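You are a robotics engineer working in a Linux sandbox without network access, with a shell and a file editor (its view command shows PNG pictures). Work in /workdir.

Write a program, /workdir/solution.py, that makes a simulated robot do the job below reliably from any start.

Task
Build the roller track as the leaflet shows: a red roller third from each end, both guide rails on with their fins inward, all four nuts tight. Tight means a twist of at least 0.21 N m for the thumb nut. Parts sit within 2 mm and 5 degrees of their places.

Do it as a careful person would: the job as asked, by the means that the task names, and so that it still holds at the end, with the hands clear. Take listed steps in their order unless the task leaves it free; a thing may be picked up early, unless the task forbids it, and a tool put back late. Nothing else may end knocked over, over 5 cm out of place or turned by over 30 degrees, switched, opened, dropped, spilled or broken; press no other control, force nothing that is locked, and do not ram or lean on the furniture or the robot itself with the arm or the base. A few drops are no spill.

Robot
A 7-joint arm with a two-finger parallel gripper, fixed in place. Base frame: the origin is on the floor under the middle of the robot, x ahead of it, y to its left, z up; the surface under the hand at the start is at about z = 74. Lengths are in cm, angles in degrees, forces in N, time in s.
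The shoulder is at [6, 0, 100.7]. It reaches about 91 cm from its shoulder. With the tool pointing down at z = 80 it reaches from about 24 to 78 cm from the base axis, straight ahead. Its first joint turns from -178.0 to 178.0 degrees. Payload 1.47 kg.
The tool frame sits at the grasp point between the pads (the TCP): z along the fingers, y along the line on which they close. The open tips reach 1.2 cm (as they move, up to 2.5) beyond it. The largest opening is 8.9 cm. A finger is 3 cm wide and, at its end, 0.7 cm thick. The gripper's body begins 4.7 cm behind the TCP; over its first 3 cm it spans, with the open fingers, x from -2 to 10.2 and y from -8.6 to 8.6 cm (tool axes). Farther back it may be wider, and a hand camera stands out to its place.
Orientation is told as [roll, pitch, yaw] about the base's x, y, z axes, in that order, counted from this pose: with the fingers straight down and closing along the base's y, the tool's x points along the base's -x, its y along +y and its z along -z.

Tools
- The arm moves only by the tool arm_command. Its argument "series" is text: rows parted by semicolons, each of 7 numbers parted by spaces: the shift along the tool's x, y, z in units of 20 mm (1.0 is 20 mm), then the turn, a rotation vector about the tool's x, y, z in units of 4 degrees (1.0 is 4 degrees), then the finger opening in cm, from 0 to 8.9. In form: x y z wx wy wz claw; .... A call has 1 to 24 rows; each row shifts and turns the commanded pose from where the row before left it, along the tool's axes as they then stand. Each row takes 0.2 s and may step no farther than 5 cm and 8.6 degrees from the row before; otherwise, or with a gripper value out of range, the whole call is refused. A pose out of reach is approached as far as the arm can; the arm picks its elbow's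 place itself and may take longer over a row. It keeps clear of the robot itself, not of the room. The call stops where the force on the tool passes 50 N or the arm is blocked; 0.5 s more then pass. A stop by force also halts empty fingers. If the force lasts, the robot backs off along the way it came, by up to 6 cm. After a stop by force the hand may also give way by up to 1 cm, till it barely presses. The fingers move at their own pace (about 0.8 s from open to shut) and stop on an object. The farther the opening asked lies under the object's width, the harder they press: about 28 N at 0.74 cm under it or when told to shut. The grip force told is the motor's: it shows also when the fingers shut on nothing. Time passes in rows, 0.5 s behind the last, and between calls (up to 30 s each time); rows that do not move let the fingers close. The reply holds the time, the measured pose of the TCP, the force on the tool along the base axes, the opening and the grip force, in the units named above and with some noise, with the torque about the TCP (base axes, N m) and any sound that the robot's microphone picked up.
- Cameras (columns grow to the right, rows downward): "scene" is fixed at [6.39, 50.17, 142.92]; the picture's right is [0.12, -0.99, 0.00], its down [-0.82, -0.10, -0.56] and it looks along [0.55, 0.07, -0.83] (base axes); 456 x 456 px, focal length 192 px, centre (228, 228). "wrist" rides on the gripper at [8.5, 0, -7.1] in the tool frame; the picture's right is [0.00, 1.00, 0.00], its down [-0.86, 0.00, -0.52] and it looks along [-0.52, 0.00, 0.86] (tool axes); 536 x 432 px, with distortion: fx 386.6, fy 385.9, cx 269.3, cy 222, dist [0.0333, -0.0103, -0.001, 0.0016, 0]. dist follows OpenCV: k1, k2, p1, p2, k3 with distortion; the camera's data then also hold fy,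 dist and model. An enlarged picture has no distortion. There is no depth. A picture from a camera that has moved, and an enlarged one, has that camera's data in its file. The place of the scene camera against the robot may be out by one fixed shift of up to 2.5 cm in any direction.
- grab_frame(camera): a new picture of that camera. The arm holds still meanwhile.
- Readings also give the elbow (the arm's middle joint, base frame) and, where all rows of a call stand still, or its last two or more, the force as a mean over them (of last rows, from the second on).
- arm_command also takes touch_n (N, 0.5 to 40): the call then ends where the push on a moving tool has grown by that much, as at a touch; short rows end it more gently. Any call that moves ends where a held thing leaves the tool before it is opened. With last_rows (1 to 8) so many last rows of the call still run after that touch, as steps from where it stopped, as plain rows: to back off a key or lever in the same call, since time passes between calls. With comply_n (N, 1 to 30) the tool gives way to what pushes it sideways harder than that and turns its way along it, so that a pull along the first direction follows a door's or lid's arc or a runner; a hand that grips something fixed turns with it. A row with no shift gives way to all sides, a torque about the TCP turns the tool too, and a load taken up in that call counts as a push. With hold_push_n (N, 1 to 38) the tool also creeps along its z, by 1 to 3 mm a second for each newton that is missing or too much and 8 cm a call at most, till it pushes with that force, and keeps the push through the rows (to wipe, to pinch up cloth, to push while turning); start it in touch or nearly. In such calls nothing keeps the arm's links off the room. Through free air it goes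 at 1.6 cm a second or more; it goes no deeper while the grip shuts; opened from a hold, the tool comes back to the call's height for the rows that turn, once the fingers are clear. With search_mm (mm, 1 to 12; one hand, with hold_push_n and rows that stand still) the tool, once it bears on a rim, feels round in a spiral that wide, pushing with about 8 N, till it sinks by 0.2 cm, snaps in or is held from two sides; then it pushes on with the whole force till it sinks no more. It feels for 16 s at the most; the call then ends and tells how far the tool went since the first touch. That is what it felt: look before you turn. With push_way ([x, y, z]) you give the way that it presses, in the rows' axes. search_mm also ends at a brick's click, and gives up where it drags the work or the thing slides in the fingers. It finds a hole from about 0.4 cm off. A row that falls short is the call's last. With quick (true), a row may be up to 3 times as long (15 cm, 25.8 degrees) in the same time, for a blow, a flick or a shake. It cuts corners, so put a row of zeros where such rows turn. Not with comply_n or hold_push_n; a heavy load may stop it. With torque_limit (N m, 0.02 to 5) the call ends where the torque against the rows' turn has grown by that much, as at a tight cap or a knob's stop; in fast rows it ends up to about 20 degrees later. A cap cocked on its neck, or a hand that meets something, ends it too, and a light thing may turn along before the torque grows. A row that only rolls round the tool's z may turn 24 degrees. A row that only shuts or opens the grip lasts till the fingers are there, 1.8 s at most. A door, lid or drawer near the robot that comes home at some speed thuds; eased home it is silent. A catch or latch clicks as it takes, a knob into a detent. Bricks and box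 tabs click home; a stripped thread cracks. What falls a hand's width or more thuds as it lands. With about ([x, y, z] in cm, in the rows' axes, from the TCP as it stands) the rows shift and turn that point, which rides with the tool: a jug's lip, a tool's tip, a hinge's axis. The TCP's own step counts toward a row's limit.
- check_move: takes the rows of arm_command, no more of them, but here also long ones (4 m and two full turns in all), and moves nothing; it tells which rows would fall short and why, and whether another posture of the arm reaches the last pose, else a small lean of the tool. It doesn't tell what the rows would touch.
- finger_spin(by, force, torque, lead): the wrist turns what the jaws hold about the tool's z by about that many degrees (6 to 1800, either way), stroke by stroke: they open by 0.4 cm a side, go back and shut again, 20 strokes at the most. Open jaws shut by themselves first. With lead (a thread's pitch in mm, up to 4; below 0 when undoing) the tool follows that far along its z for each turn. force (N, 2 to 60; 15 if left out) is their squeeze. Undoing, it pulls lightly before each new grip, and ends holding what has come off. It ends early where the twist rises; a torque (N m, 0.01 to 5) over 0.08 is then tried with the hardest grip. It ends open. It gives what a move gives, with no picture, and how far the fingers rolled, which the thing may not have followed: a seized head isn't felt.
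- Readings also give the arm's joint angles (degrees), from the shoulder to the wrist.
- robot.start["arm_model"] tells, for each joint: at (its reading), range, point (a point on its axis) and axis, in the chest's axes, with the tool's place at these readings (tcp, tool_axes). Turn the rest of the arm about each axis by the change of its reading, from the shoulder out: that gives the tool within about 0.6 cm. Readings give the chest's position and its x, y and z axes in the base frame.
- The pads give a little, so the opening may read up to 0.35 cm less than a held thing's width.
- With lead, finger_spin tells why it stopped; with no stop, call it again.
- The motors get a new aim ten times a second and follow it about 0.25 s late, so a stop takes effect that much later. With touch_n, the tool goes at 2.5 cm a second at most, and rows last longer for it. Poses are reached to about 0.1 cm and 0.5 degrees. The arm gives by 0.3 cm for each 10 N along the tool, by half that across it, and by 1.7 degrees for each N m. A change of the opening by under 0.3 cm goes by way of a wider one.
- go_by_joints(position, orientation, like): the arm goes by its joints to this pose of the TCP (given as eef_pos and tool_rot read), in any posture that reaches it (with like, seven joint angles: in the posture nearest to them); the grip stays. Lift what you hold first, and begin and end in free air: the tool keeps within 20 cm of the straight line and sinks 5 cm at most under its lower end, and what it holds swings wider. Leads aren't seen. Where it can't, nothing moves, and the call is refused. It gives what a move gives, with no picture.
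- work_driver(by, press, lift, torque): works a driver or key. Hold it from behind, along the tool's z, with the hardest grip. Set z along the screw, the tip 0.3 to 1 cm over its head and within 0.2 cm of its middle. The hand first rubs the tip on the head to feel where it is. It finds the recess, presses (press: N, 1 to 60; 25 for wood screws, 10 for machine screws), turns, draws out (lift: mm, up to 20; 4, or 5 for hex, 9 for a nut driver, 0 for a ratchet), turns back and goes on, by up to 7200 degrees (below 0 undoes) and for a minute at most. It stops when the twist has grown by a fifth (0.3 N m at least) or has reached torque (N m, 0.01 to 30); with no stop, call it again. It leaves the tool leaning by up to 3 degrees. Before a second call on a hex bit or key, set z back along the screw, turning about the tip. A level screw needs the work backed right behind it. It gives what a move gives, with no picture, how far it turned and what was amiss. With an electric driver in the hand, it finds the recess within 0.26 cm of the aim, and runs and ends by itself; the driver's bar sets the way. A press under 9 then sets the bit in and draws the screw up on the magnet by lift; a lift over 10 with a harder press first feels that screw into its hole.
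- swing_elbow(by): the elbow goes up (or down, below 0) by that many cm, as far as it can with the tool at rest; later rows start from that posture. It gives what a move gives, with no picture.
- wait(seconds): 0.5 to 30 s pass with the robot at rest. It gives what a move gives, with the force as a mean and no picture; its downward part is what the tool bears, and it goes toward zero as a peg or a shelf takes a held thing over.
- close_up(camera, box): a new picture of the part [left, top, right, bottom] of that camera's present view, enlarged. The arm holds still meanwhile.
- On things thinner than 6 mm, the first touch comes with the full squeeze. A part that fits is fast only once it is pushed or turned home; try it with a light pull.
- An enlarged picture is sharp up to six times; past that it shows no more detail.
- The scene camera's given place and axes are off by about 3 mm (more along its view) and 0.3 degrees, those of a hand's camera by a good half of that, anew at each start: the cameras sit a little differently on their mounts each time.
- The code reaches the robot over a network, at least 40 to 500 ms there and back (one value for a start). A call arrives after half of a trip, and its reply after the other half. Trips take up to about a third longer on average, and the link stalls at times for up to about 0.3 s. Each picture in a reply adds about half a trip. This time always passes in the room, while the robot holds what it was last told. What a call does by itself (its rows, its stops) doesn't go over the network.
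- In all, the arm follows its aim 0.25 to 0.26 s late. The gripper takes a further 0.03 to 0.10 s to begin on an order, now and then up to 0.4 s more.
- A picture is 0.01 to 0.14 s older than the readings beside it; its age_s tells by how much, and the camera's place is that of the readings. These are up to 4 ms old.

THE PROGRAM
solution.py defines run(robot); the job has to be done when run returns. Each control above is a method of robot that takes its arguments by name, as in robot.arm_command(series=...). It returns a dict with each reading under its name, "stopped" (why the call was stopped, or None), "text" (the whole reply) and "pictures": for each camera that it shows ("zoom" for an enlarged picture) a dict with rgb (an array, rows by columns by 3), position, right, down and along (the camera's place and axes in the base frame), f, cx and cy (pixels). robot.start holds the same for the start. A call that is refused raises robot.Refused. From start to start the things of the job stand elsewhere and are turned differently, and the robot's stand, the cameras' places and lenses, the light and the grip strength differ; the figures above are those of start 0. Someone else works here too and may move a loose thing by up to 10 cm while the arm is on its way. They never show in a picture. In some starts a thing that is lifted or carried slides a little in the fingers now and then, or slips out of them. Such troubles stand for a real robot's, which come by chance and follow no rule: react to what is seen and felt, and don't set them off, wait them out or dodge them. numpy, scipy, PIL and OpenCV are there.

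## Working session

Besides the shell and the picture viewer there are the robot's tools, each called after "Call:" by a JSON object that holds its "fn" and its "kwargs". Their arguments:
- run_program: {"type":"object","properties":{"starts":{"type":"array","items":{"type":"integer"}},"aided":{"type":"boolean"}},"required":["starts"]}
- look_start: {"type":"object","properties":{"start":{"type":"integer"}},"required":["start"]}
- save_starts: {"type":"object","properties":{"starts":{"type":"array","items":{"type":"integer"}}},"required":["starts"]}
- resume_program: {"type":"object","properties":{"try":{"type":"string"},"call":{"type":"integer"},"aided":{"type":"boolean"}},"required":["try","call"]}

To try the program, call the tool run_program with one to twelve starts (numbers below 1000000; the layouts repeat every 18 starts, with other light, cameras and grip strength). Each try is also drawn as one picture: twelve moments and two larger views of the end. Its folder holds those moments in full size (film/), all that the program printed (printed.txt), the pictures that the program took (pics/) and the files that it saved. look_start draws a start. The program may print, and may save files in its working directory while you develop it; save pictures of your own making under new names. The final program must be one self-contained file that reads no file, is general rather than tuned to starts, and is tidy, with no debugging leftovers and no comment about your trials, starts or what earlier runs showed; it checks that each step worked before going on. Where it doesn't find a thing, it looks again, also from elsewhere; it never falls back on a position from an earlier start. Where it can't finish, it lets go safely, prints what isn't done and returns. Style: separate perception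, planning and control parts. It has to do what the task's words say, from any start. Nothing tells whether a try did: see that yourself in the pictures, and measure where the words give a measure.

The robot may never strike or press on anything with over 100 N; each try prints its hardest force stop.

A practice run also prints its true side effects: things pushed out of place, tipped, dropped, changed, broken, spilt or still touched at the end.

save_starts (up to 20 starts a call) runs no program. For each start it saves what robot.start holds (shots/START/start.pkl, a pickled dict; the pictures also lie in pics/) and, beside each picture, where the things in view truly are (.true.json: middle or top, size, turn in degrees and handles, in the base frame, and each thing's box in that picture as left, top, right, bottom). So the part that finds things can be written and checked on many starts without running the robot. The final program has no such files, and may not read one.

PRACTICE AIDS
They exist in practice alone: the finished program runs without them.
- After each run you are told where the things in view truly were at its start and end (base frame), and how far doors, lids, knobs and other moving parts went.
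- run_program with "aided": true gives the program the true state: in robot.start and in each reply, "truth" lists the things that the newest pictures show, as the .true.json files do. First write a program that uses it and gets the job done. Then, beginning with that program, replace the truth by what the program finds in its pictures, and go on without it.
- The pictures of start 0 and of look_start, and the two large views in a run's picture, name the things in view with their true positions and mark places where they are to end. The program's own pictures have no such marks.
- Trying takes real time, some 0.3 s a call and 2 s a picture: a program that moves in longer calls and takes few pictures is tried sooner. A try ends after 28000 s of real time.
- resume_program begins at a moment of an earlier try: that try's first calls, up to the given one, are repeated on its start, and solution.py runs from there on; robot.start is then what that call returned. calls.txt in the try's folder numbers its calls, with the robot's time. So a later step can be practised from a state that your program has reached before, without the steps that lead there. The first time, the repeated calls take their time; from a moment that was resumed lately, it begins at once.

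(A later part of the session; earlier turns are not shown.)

View /workdir/dev/v.png

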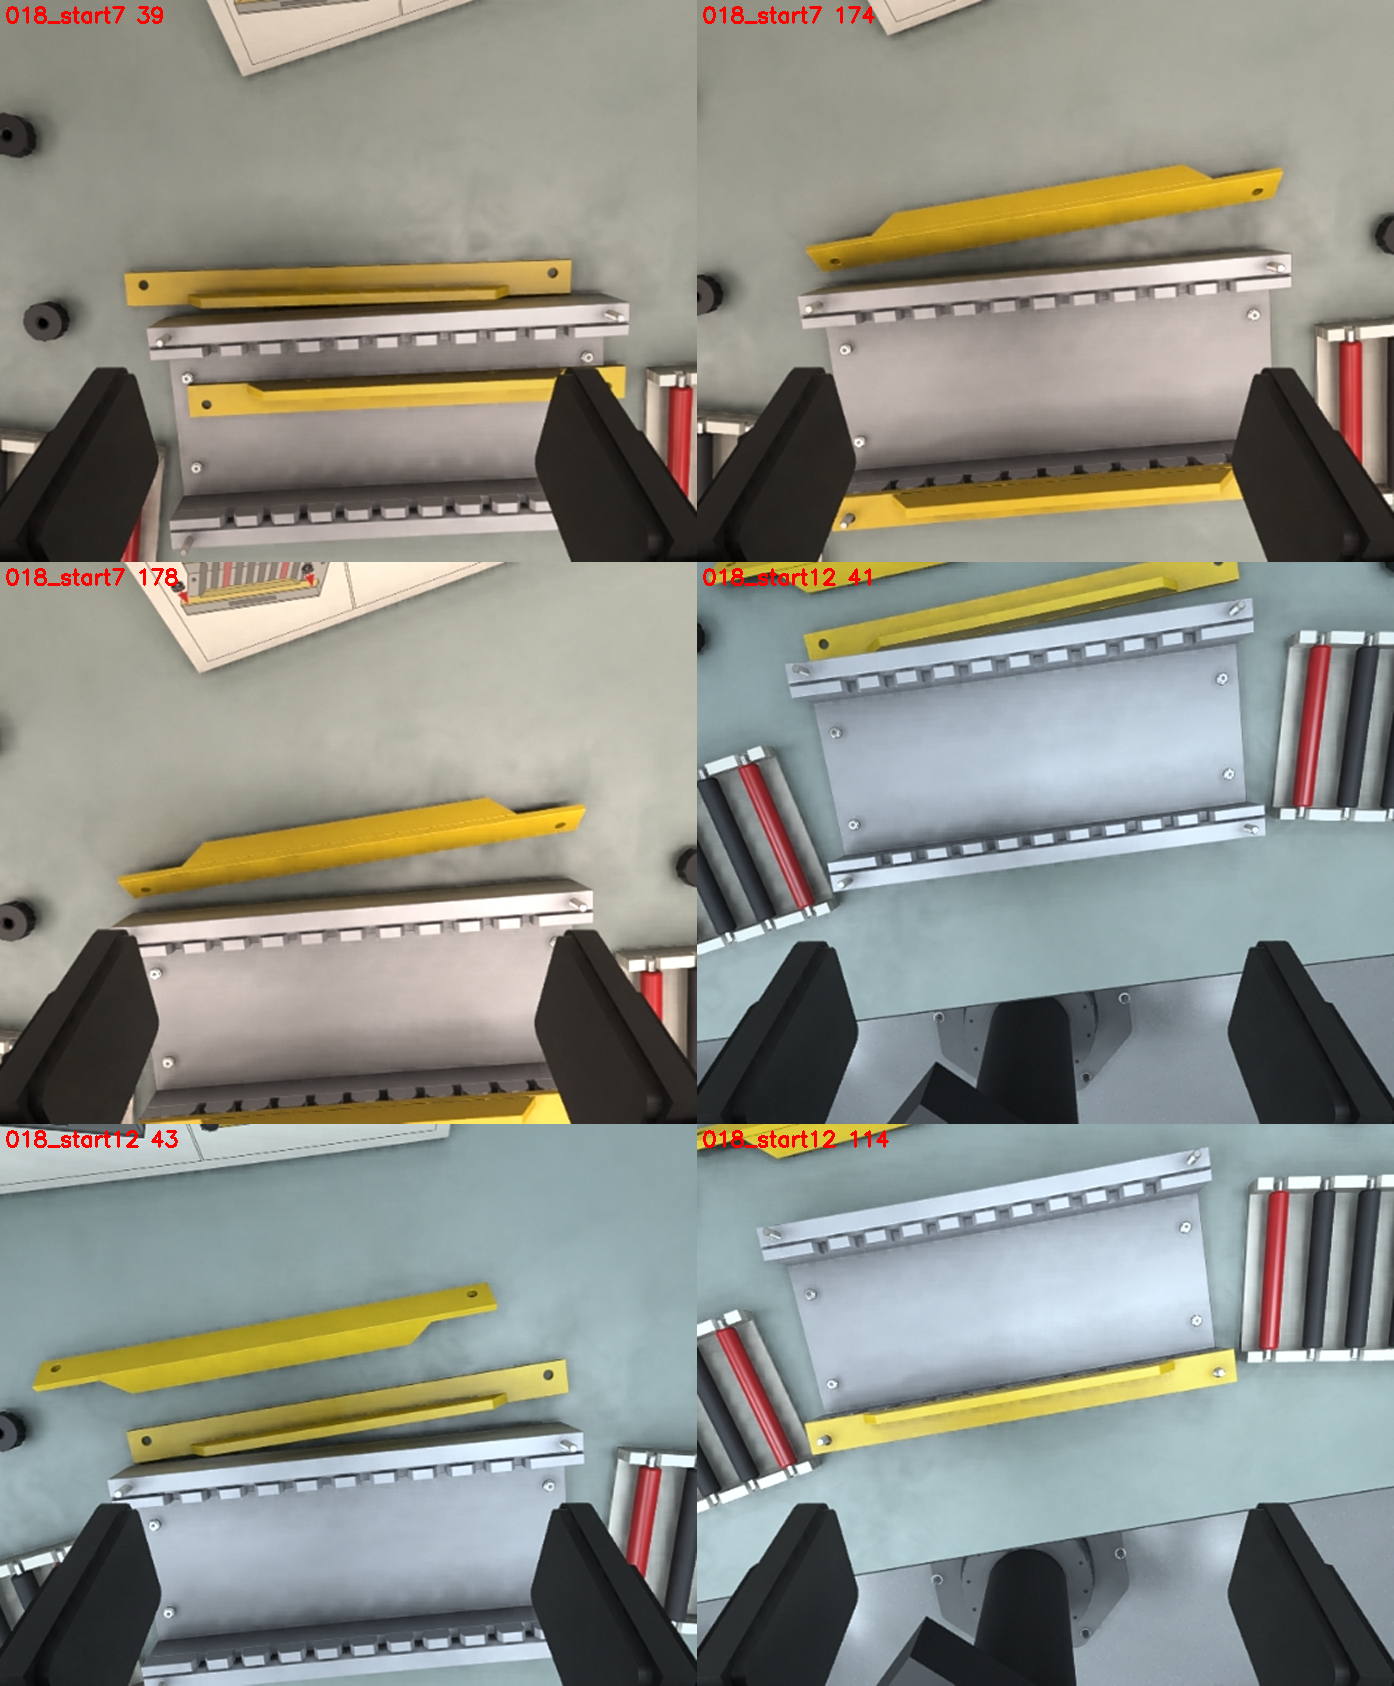

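```bash
cd /workdir/dev; wc -l src/*.py; cat src/p1_base.py src/p2_percep.py
```

```text
  200 src/p1_base.py
  272 src/p2_percep.py
  492 src/p2b_parts.py
  427 src/p3_plan.py
  128 src/p4_control.py
  412 src/p5_job.py
 1931 total
"""Builds the roller track: red rollers, black rollers, guide rails, thumb nuts.

Lengths are in cm, angles in degrees, forces in N.  A pose is a 4 x 4 matrix.
Every part has its own axes: x along its length, z up.
"""
from collections import namedtuple
from functools import lru_cache
from itertools import chain, permutations, product

import cv2
import numpy as np
from scipy import fft
from scipy.spatial.transform import Rotation

# =============================================================================
# Dimensions
# =============================================================================

BENCH_Z = 74.0                     # first guess; measured along with the frame

# Frame: origin on the bench under its middle.
FRAME_HALF_LENGTH = 15.8
FRAME_TOP = 3.6
FRAME_FLOOR = 0.4
COMB_INNER, COMB_OUTER = 5.8, 6.5
WALL_INNER, WALL_OUTER = 6.75, 8.0
SLOT_X = (np.arange(10) - 4.5) * 2.6
SLOT_HALF_MOUTH = 0.64
RED_SLOTS = (2, 7)
SEAT_Z = 2.8                       # axis of a roller that lies in its slots
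STUD_X, STUD_Y, STUD_TOP = 14.5, 7.3, 5.0

# Roller: origin in its middle.
ROLLER_RADIUS = 0.7
ROLLER_HALF_BODY = 5.65
ROLLER_HALF_LENGTH = 6.45
ROLLER_CHAMFER = 0.15
PIN_RADIUS = 0.3
REST_Z = 1.6                       # axis of a roller that lies in a rest

# Rail: origin on the underside, midway between the holes; the fin is at +y.
RAIL_HALF_LENGTH = 15.8
RAIL_BACK, RAIL_FRONT = -0.9, 1.5
RAIL_THICKNESS = 0.45
RAIL_HOLE_RADIUS = 0.36
FIN_Y, FIN_THICKNESS = 1.1, 0.7
FIN_FACES = (FIN_Y - FIN_THICKNESS / 2, FIN_Y + FIN_THICKNESS / 2)
FIN_TOP = 2.3
FIN_HALF_FOOT, FIN_HALF_TOP = 11.45, 9.9

# Thumb nut: a knurled head on a collar; origin in the middle of the collar's underside.
NUT_RADIUS = 1.4
NUT_HEIGHT = 1.4
NUT_HOLE_RADIUS = 0.34
COLLAR_RADIUS, COLLAR_HEIGHT = 0.8, 0.52
NUT_HEAD = np.array([0, 0, (COLLAR_HEIGHT + NUT_HEIGHT) / 2])
THREAD_PITCH_MM = 1.0
ON_STUD = 0.66                     # how high above its place a nut is with the stud's tip in its hole

# Leaflet: a leaning board; origin in the middle of its foot, y towards its back.
LEAFLET_HALF_WIDTH, LEAFLET_HEIGHT, LEAFLET_LEAN = 21.0, 30.0, 27.0

# Hand.
OPEN = 8.9
FINGER_HALF_WIDTH = 1.5
FINGER_THICKNESS = 0.7
TIP = 2.5                          # how far nearly shut fingers reach past the TCP
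HAND_DOWN = np.diag([-1.0, 1.0, -1.0])


# =============================================================================
# Geometry
# =============================================================================

def pose(position=(0, 0, 0), rotation=np.eye(3)):
    matrix = np.eye(4)
    matrix[:3, :3], matrix[:3, 3] = rotation, position
    return matrix


def turn(axis, degrees):
    return Rotation.from_euler(axis, degrees, degrees=True).as_matrix()


def flat_pose(x, y, z, yaw):
    return pose((x, y, z), turn("z", yaw))


def small_pose(vector):
    """The pose of a shift (three numbers) and a rotation vector (three more)."""
    return pose(vector[:3], Rotation.from_rotvec(vector[3:], degrees=True).as_matrix())


def shifted(matrix, shift):
    """The pose moved along the base's axes."""
    return pose(shift) @ matrix


def raised(matrix, height):
    return shifted(matrix, (0, 0, height))


def swung(matrix, degrees):
    """The pose turned round the upright through its origin."""
    return pose(matrix[:3, 3], turn("z", degrees) @ matrix[:3, :3])


def apply(matrix, points):
    return np.asarray(points, float) @ matrix[:3, :3].T + matrix[:3, 3]


def inverse(matrix):
    return pose(-matrix[:3, :3].T @ matrix[:3, 3], matrix[:3, :3].T)


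def rotation_vector(rotation):
    return Rotation.from_matrix(rotation).as_rotvec(degrees=True)


def between(a, b, share):
    """The pose that lies that share of the way from a to b."""
    spin = share * rotation_vector(a[:3, :3].T @ b[:3, :3])
    return shifted(a @ small_pose(np.r_[0, 0, 0, spin]), share * (b[:3, 3] - a[:3, 3]))


def heading(vector):
    return np.degrees(np.arctan2(vector[1], vector[0]))


def wrap(degrees, period=360.0):
    return (degrees + period / 2) % period - period / 2


def spacing(a, b):
    """The level distance between two poses."""
    return np.linalg.norm(a[:2, 3] - b[:2, 3])


def box(xs, ys, zs):
    return np.array([(x, y, z) for x in xs for y in ys for z in zs], float)


def ring(radius, count=48):
    angles = np.arange(count) * 2 * np.pi / count
    return radius * np.c_[np.cos(angles), np.sin(angles)]


def turned(profile, axis):
    """Points on a solid of revolution, given (place along the axis, radius) pairs."""
    return np.vstack([np.insert(ring(radius, 32), axis, place, axis=1) for place, radius in profile])


def tilt(matrix):
    """How far the pose's z axis is from upright."""
    return np.degrees(np.arccos(np.clip(matrix[2, 2], -1, 1)))


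class Block:
    """A placed box, grown all round by `rounding`."""

    def __init__(self, placement, xs, ys, zs, rounding=0.0):
        self.low, self.high = np.sort([xs, ys, zs], axis=1).T
        self.local, self.rounding = inverse(placement), rounding
        self.heights = apply(placement, box(xs, ys, zs))[:, 2]

    def distance(self, points):
        local = apply(self.local, points)
        beyond = np.maximum(self.low - local, local - self.high)
        return np.linalg.norm(np.maximum(beyond, 0), axis=-1) + np.minimum(beyond.max(axis=-1), 0) - self.rounding

    def top_near(self, points, margin):
        """The block's top for points that lie within the margin of it as seen from above, and 0 for the rest."""
        levels = np.linspace(self.heights.min(), self.heights.max(), 3)
        near = np.min([self.distance(points * (1, 1, 0) + (0, 0, z)) for z in levels], axis=0) < margin
        return near * (self.heights.max() + self.rounding)

    def hides(self, points, eye):
        local = apply(self.local, points)
        way = apply(self.local, eye) - local + 1e-9
        first, last = (self.low - local) / way, (self.high - local) / way
        return np.minimum(first, last).max(axis=-1).clip(0.005) < np.maximum(first, last).min(axis=-1).clip(None, 1)


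PADS = pose((0, 0, TIP - 0.6))      # where the fingers bear on what they hold, in the tool's axes


def tip_reach(gap):
    """How far the fingertips reach past the TCP at this opening."""
    return np.interp(gap, [0, 3.6, 5.0, 7.0, OPEN], [TIP, TIP - 0.03, 2.3, 1.85, 1.23])


def finger_solids(gap):
    """Convex pieces that enclose both fingers, in the tool's axes."""
    tip, solids = tip_reach(gap), []
    for side in (-1, 1):
        face = side * gap / 2
        solids += [box((-FINGER_HALF_WIDTH, FINGER_HALF_WIDTH), (face, face + side * FINGER_THICKNESS), (tip, tip - 3.9)),
                   box((-0.9, 0.9), (face + side * 0.3, face + side * 1.4), (tip - 1.3, tip - 4.5)),
                   box((-1.2, 1.2), (face + side * 0.3, face + side * 2.0), (tip - 3.4, tip - 5.5))]
    return solids


# =============================================================================
# Perception
# =============================================================================

def camera_pose(picture):
    left, _, right = np.linalg.svd(np.array([picture["right"], picture["down"], picture["along"]], float).T)
    return pose(picture["position"], left @ right)


class View:
    """A picture of the hand camera, with the camera's pose and the hand's state."""

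    def __init__(self, picture, camera, tool, gap):
        self.rgb = picture["rgb"].astype(np.float32)
        self.height, self.width = self.rgb.shape[:2]
        self.focal = np.array([picture["f"], picture.get("fy", picture["f"])], float)
        self.centre = np.array([picture["cx"], picture["cy"]], float)
        self.distortion = np.array(picture.get("dist", np.zeros(5)), float)
        self.camera, self.tool = camera, tool
        self.screens = []
        self.fingers = self.mask([apply(tool, solid) for solid in finger_solids(gap)], 4)
        self.light = np.percentile(self.rgb[self.fingers == 0, 1], 70)

    def mask(self, solids, margin):
        """The pixels that these convex solids cover, and a margin round them."""
        mask = np.zeros((self.height, self.width), np.uint8)
        for solid in solids:
            cv2.fillConvexPoly(mask, cv2.convexHull(np.int32(np.round(self.project(solid)))), 1)
        return cv2.dilate(mask, np.ones((2 * margin + 1, 2 * margin + 1), np.uint8))

    def project(self, points, camera=None):
        local = apply(inverse(self.camera if camera is None else camera), points)
        depth = np.maximum(local[..., 2], 0.5)
        x, y = local[..., 0] / depth, local[..., 1] / depth
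        k1, k2, p1, p2, k3 = self.distortion
        r2 = np.minimum(x * x + y * y, 2.0)
        gain = 1 + r2 * (k1 + r2 * (k2 + r2 * k3))
        bent = np.stack([x * gain + 2 * p1 * x * y + p2 * (r2 + 2 * x * x),
                         y * gain + 2 * p2 * x * y + p1 * (r2 + 2 * y * y)], axis=-1)
        return bent * self.focal + self.centre

    def sample(self, image, pixels):
        """The image's values at a two-dimensional array of pixel positions."""
        return cv2.remap(image, np.float32(pixels), None, cv2.INTER_LINEAR, borderValue=0)

    def sees(self, pixels):
        pixels = np.asarray(pixels)
        u, v = np.round(pixels[..., 0]).astype(int), np.round(pixels[..., 1]).astype(int)
        inside = (u >= 1) & (u < self.width - 1) & (v >= 1) & (v < self.height - 1)
        return inside & (self.fingers[np.where(inside, v, 0), np.where(inside, u, 0)] == 0)

    def shows(self, points):
        """Which points are in the picture, with neither a finger nor one of the screens in front."""
        shown = self.sees(self.project(points))
        for screen in self.screens:
            shown &= ~screen.hides(points, self.camera[:3, 3])
        return shown

    def values(self, image, points):
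        return self.sample(image, self.project(points)[None])[0]

    def eye(self, placement):
        """Where the camera is, in the axes of a placed model."""
        return apply(inverse(placement), self.camera[:3, 3])

    def brightness(self):
        return np.log(self.rgb.mean(axis=2) + 12)

    def darkness(self):
        return self.rgb[..., 1] / -self.light

    def redness(self):
        """High on red things, also where they lie in a shadow."""
        return (0.5 * self.rgb[..., 0] - 1.5 * self.rgb[..., 1]) / self.light

    def colour(self, points):
        """Whether what is shown at these points is "red", "black" or neither."""
        points = points[self.shows(points)]
        if not len(points):
            return None
        red, green, _ = self.values(self.rgb, points).T
        if np.median((red + 12) / (green + 12)) > 1.5:
            return "red"
        return "black" if np.percentile(green, 75) < 0.6 * self.light else None

    def yellowness(self):
        return (self.rgb[..., :2].min(axis=2) - self.rgb[..., 2]) / (self.rgb.max(axis=2) + 40)

    def whiteness(self):
        """High on what is paler than the bench, and level on all else."""
        palest = np.log(self.rgb.min(axis=2) + 12)
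        return np.maximum(palest, np.percentile(palest[self.fingers == 0], 40))


class Plan:
    """A level grid in the base frame, on which views are redrawn as seen from above."""

    def __init__(self, low, high, z, cell):
        self.low, self.z, self.cell = np.array(low, float), z, cell
        xs, ys = (np.arange(a, b, cell) for a, b in zip(low, high))
        self.points = np.stack([*np.meshgrid(xs, ys), np.full((len(ys), len(xs)), z)], axis=-1)

    @classmethod
    def under(cls, views, z, cell, limit=60.0):
        """The grid that covers what these views show at height z."""
        corners = []
        for view in views:
            pixels = np.array([(u, v) for u in (0, view.width) for v in (0, view.height)])
            rays = np.c_[(pixels - view.centre) / view.focal, np.ones(4)] @ view.camera[:3, :3].T
            run = (view.camera[2, 3] - z) / np.maximum(-rays[:, 2:], 0.05) * rays[:, :2]
            corners += list(view.camera[:2, 3] + np.clip(run, -limit, limit))
        return cls(np.min(corners, axis=0), np.max(corners, axis=0), z, cell)

    def redraw(self, view, image):
        """The image on the grid, and where the view shows the grid."""
        pixels = view.project(self.points)
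        return view.sample(image, pixels), view.sees(pixels)

    def place(self, column, row):
        return self.low + self.cell * np.array([column, row])


# ---- Fitting models to edges -------------------------------------------------

Edges = namedtuple("Edges", "points tangents inward")
Edges.__doc__ = "Points on a model's edges, the edges' directions, and directions towards their marked side."
Fit = namedtuple("Fit", "values found support")
Fit.__doc__ = "Fitted values, how many edge points were found, and their share of those in view."


def polygon_edges(polygons, step=0.25):
    """Edge points round level polygons whose corners run anticlockwise."""
    points, tangents = [], []
    for polygon in polygons:
        for a, b in zip(polygon, np.roll(polygon, -1, axis=0)):
            length = np.linalg.norm(b - a)
            count = max(1, round(length / step))
            shares = (np.arange(count) + 1) / (count + 1)
            points += list(a + shares[:, None] * (b - a))
            tangents += [(b - a) / length] * count
    tangents = np.array(tangents)
    return Edges(np.array(points), tangents, np.cross((0, 0, 1), tangents))


def rectangle(x0, x1, y0, y1, z):
    (x0, x1), (y0, y1) = sorted((x0, x1)), sorted((y0, y1))
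    return np.array([(x0, y0, z), (x1, y0, z), (x1, y1, z), (x0, y1, z)], float)


def find_edges(view, image, edges, placement, camera, reach, least):
    """Searches across the projected edges for steps at which the image rises towards the marked side.

    Returns the points found, their pixels, the edges' normals there, their weights, and how many were in view.
    """
    pixels, ahead, aside = (view.project(apply(placement, edges.points + 0.01 * way), camera)
                            for way in (0, edges.tangents, edges.inward))
    along = (ahead - pixels) / np.maximum(np.linalg.norm(ahead - pixels, axis=1, keepdims=True), 1e-9)
    normals = along[:, ::-1] * (-1, 1)
    normals *= np.sign(np.sum(normals * (aside - pixels), axis=1, keepdims=True))
    shown = view.shows(apply(placement, edges.points)) & view.sees(pixels + 3 * normals) & view.sees(pixels - 3 * normals)
    points, pixels, along, normals = edges.points[shown], pixels[shown], along[shown], normals[shown]
    if not len(points):
        return points, pixels, normals, np.zeros(0), 0
    offsets = np.arange(-reach - 3, reach + 3.01, 0.5)
    line = pixels[:, None] + offsets[None, :, None] * normals[:, None]
    profile = np.mean([view.sample(image, line + k * along[:, None]) for k in (-1, 0, 1)], axis=0)
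    taps = np.arange(-3, 3.01, 0.5)
    kernel = taps * np.exp(-taps ** 2 / 1.6)
    rise = cv2.filter2D(profile, -1, np.float32(2 * kernel / np.abs(kernel).sum())[None])
    peaks = (rise >= np.roll(rise, 1, axis=1)) & (rise > np.roll(rise, -1, axis=1))
    usable = peaks & (np.abs(offsets) <= reach) & view.sees(line - 2 * normals[:, None]) \
        & view.sees(line + 2 * normals[:, None])
    merit = np.where(usable, rise * np.exp(-(offsets / reach) ** 2), 0)
    rows, best = np.arange(len(points)), np.clip(merit.argmax(axis=1), 1, len(offsets) - 2)
    before, top, after = (rise[rows, best + k] for k in (-1, 0, 1))
    offset = offsets[best] + 0.25 * (before - after) / np.minimum(before - 2 * top + after, -1e-9)
    found = (merit.max(axis=1) > 0) & (top > least)
    weights = np.sqrt(np.minimum(top[found] / (4 * least), 1))
    return points[found], (pixels + offset[:, None] * normals)[found], normals[found], weights, len(points)


def fit_edges(views, images, model, locate, spread, reaches, least, slack=1.2):
    """Fits a model to the edges in several views.

    model(view, placement) gives the model's Edges, and locate(values, view) its placement and the camera's pose.
    The values start at zero and are expected within `spread`; `reaches` are the search widths in pixels, by round.
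    An edge must rise by `least`, and counts as found within `slack` pixels.
    """
    spread = np.array(spread, float)
    values = np.zeros(len(spread))
    for reach in np.maximum(reaches, slack + 0.3):
        matches = []
        for view, image in zip(views, images):
            placement, camera = locate(values, view)
            matches.append(find_edges(view, image, model(view, placement), placement, camera, reach, least))

        def misses(trial):
            result = []
            for view, (points, pixels, normals, weights, _) in zip(views, matches):
                placement, camera = locate(trial, view)
                result.append(weights * np.sum((view.project(apply(placement, points), camera) - pixels) * normals, 1))
            return np.concatenate(result)

        scale = max(slack / 2.4, reach / 5)
        for _ in range(6):
            miss = misses(values)
            slopes = np.array([(misses(values + 1e-3 * unit) - miss) / 1e-3 for unit in np.eye(len(values))]).T
            trust = 1 / (1 + (miss / scale) ** 2) / scale ** 2
            values = values - np.linalg.solve(slopes.T @ (trust[:, None] * slopes) + np.diag(spread ** -2.0),
                                              slopes.T @ (trust * miss) + values / spread ** 2)
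    found = np.sum(np.abs(misses(values)) < slack)
    return Fit(values, found, found / max(sum(match[4] for match in matches), 20))


# ---- The frame ---------------------------------------------------------------

def frame_edges():
    """The outlines of the walls' and the teeth's top faces."""
    ends = np.r_[-FRAME_HALF_LENGTH, np.c_[SLOT_X - SLOT_HALF_MOUTH, SLOT_X + SLOT_HALF_MOUTH].ravel(),
                 FRAME_HALF_LENGTH].reshape(-1, 2)
    faces = []
    for side in (-1, 1):
        faces.append(rectangle(-FRAME_HALF_LENGTH, FRAME_HALF_LENGTH, side * WALL_INNER, side * WALL_OUTER, FRAME_TOP))
        faces += [rectangle(a, b, side * COMB_INNER, side * COMB_OUTER, FRAME_TOP) for a, b in ends]
    return polygon_edges(faces)


def frame_candidates(views, count=4):
    """Poses at which the frame's outline best matches the edges seen at the height of its top."""
    plan = Plan.under(views, BENCH_Z + FRAME_TOP, 0.2)
    total, seen = 0, 0
    for view in views:
        image, shown = plan.redraw(view, view.brightness())
        shown = cv2.erode(np.uint8(shown), np.ones((5, 5), np.uint8))
        slope = cv2.Sobel(image, -1, 1, 0) + 1j * cv2.Sobel(image, -1, 0, 1)
        total, seen = total + shown * slope / (np.abs(slope) + 0.25), seen + shown
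    field = fft.fft2(np.complex64(total / np.maximum(seen, 1)), [fft.next_fast_len(n + 90) for n in seen.shape])
    edges, matches = frame_edges(), []
    weights = np.where(np.abs(edges.tangents[:, 1]) > 0.5, 3.0, 1.0)
    for yaw in np.arange(0, 180, 1.5):
        rotation = turn("z", yaw)
        cells = np.round(edges.points @ rotation.T / plan.cell).astype(int)
        inward = edges.inward @ rotation.T
        pattern = np.zeros(field.shape, np.complex64)
        np.add.at(pattern, (cells[:, 1], cells[:, 0]), weights * (inward[:, 0] + 1j * inward[:, 1]))
        score = fft.ifft2(field * np.conj(fft.fft2(pattern))).real
        row, column = np.unravel_index(score.argmax(), score.shape)
        matches.append((score[row, column], flat_pose(*plan.place(column, row), BENCH_Z, yaw)))
    return [match[1] for match in sorted(matches, key=lambda match: -match[0])[:count]]


def fit_frame(views, frame, reaches, mount_spread=1e-4):
    """Refines the frame's pose and, with views from several sides, the error of the camera's mount."""
    edges = frame_edges()

    def locate(values, view):
        return frame @ flat_pose(*values[:4]), view.camera @ small_pose(values[4:])

    fit = fit_edges(views, [view.brightness() for view in views], lambda view, placement: edges, locate,
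                    [1, 1, 0.3, 3] + [mount_spread] * 6, reaches, 0.03)
    return locate(fit.values, views[0])[0], small_pose(fit.values[4:]), fit


def find_frame(view):
    """The frame's pose, with its y axis away from the robot, if the view shows enough of it."""
    frame, _, fit = max((fit_frame([view], guess, (4, 2, 1.5)) for guess in frame_candidates([view])),
                        key=lambda result: result[2].support)
    if fit.support < 0.8 or view.shows(apply(frame, frame_edges().points)).mean() < 0.4:
        return None
    return frame if frame[:2, 1] @ frame[:2, 3] > 0 else frame @ flat_pose(0, 0, 0, 180)
```

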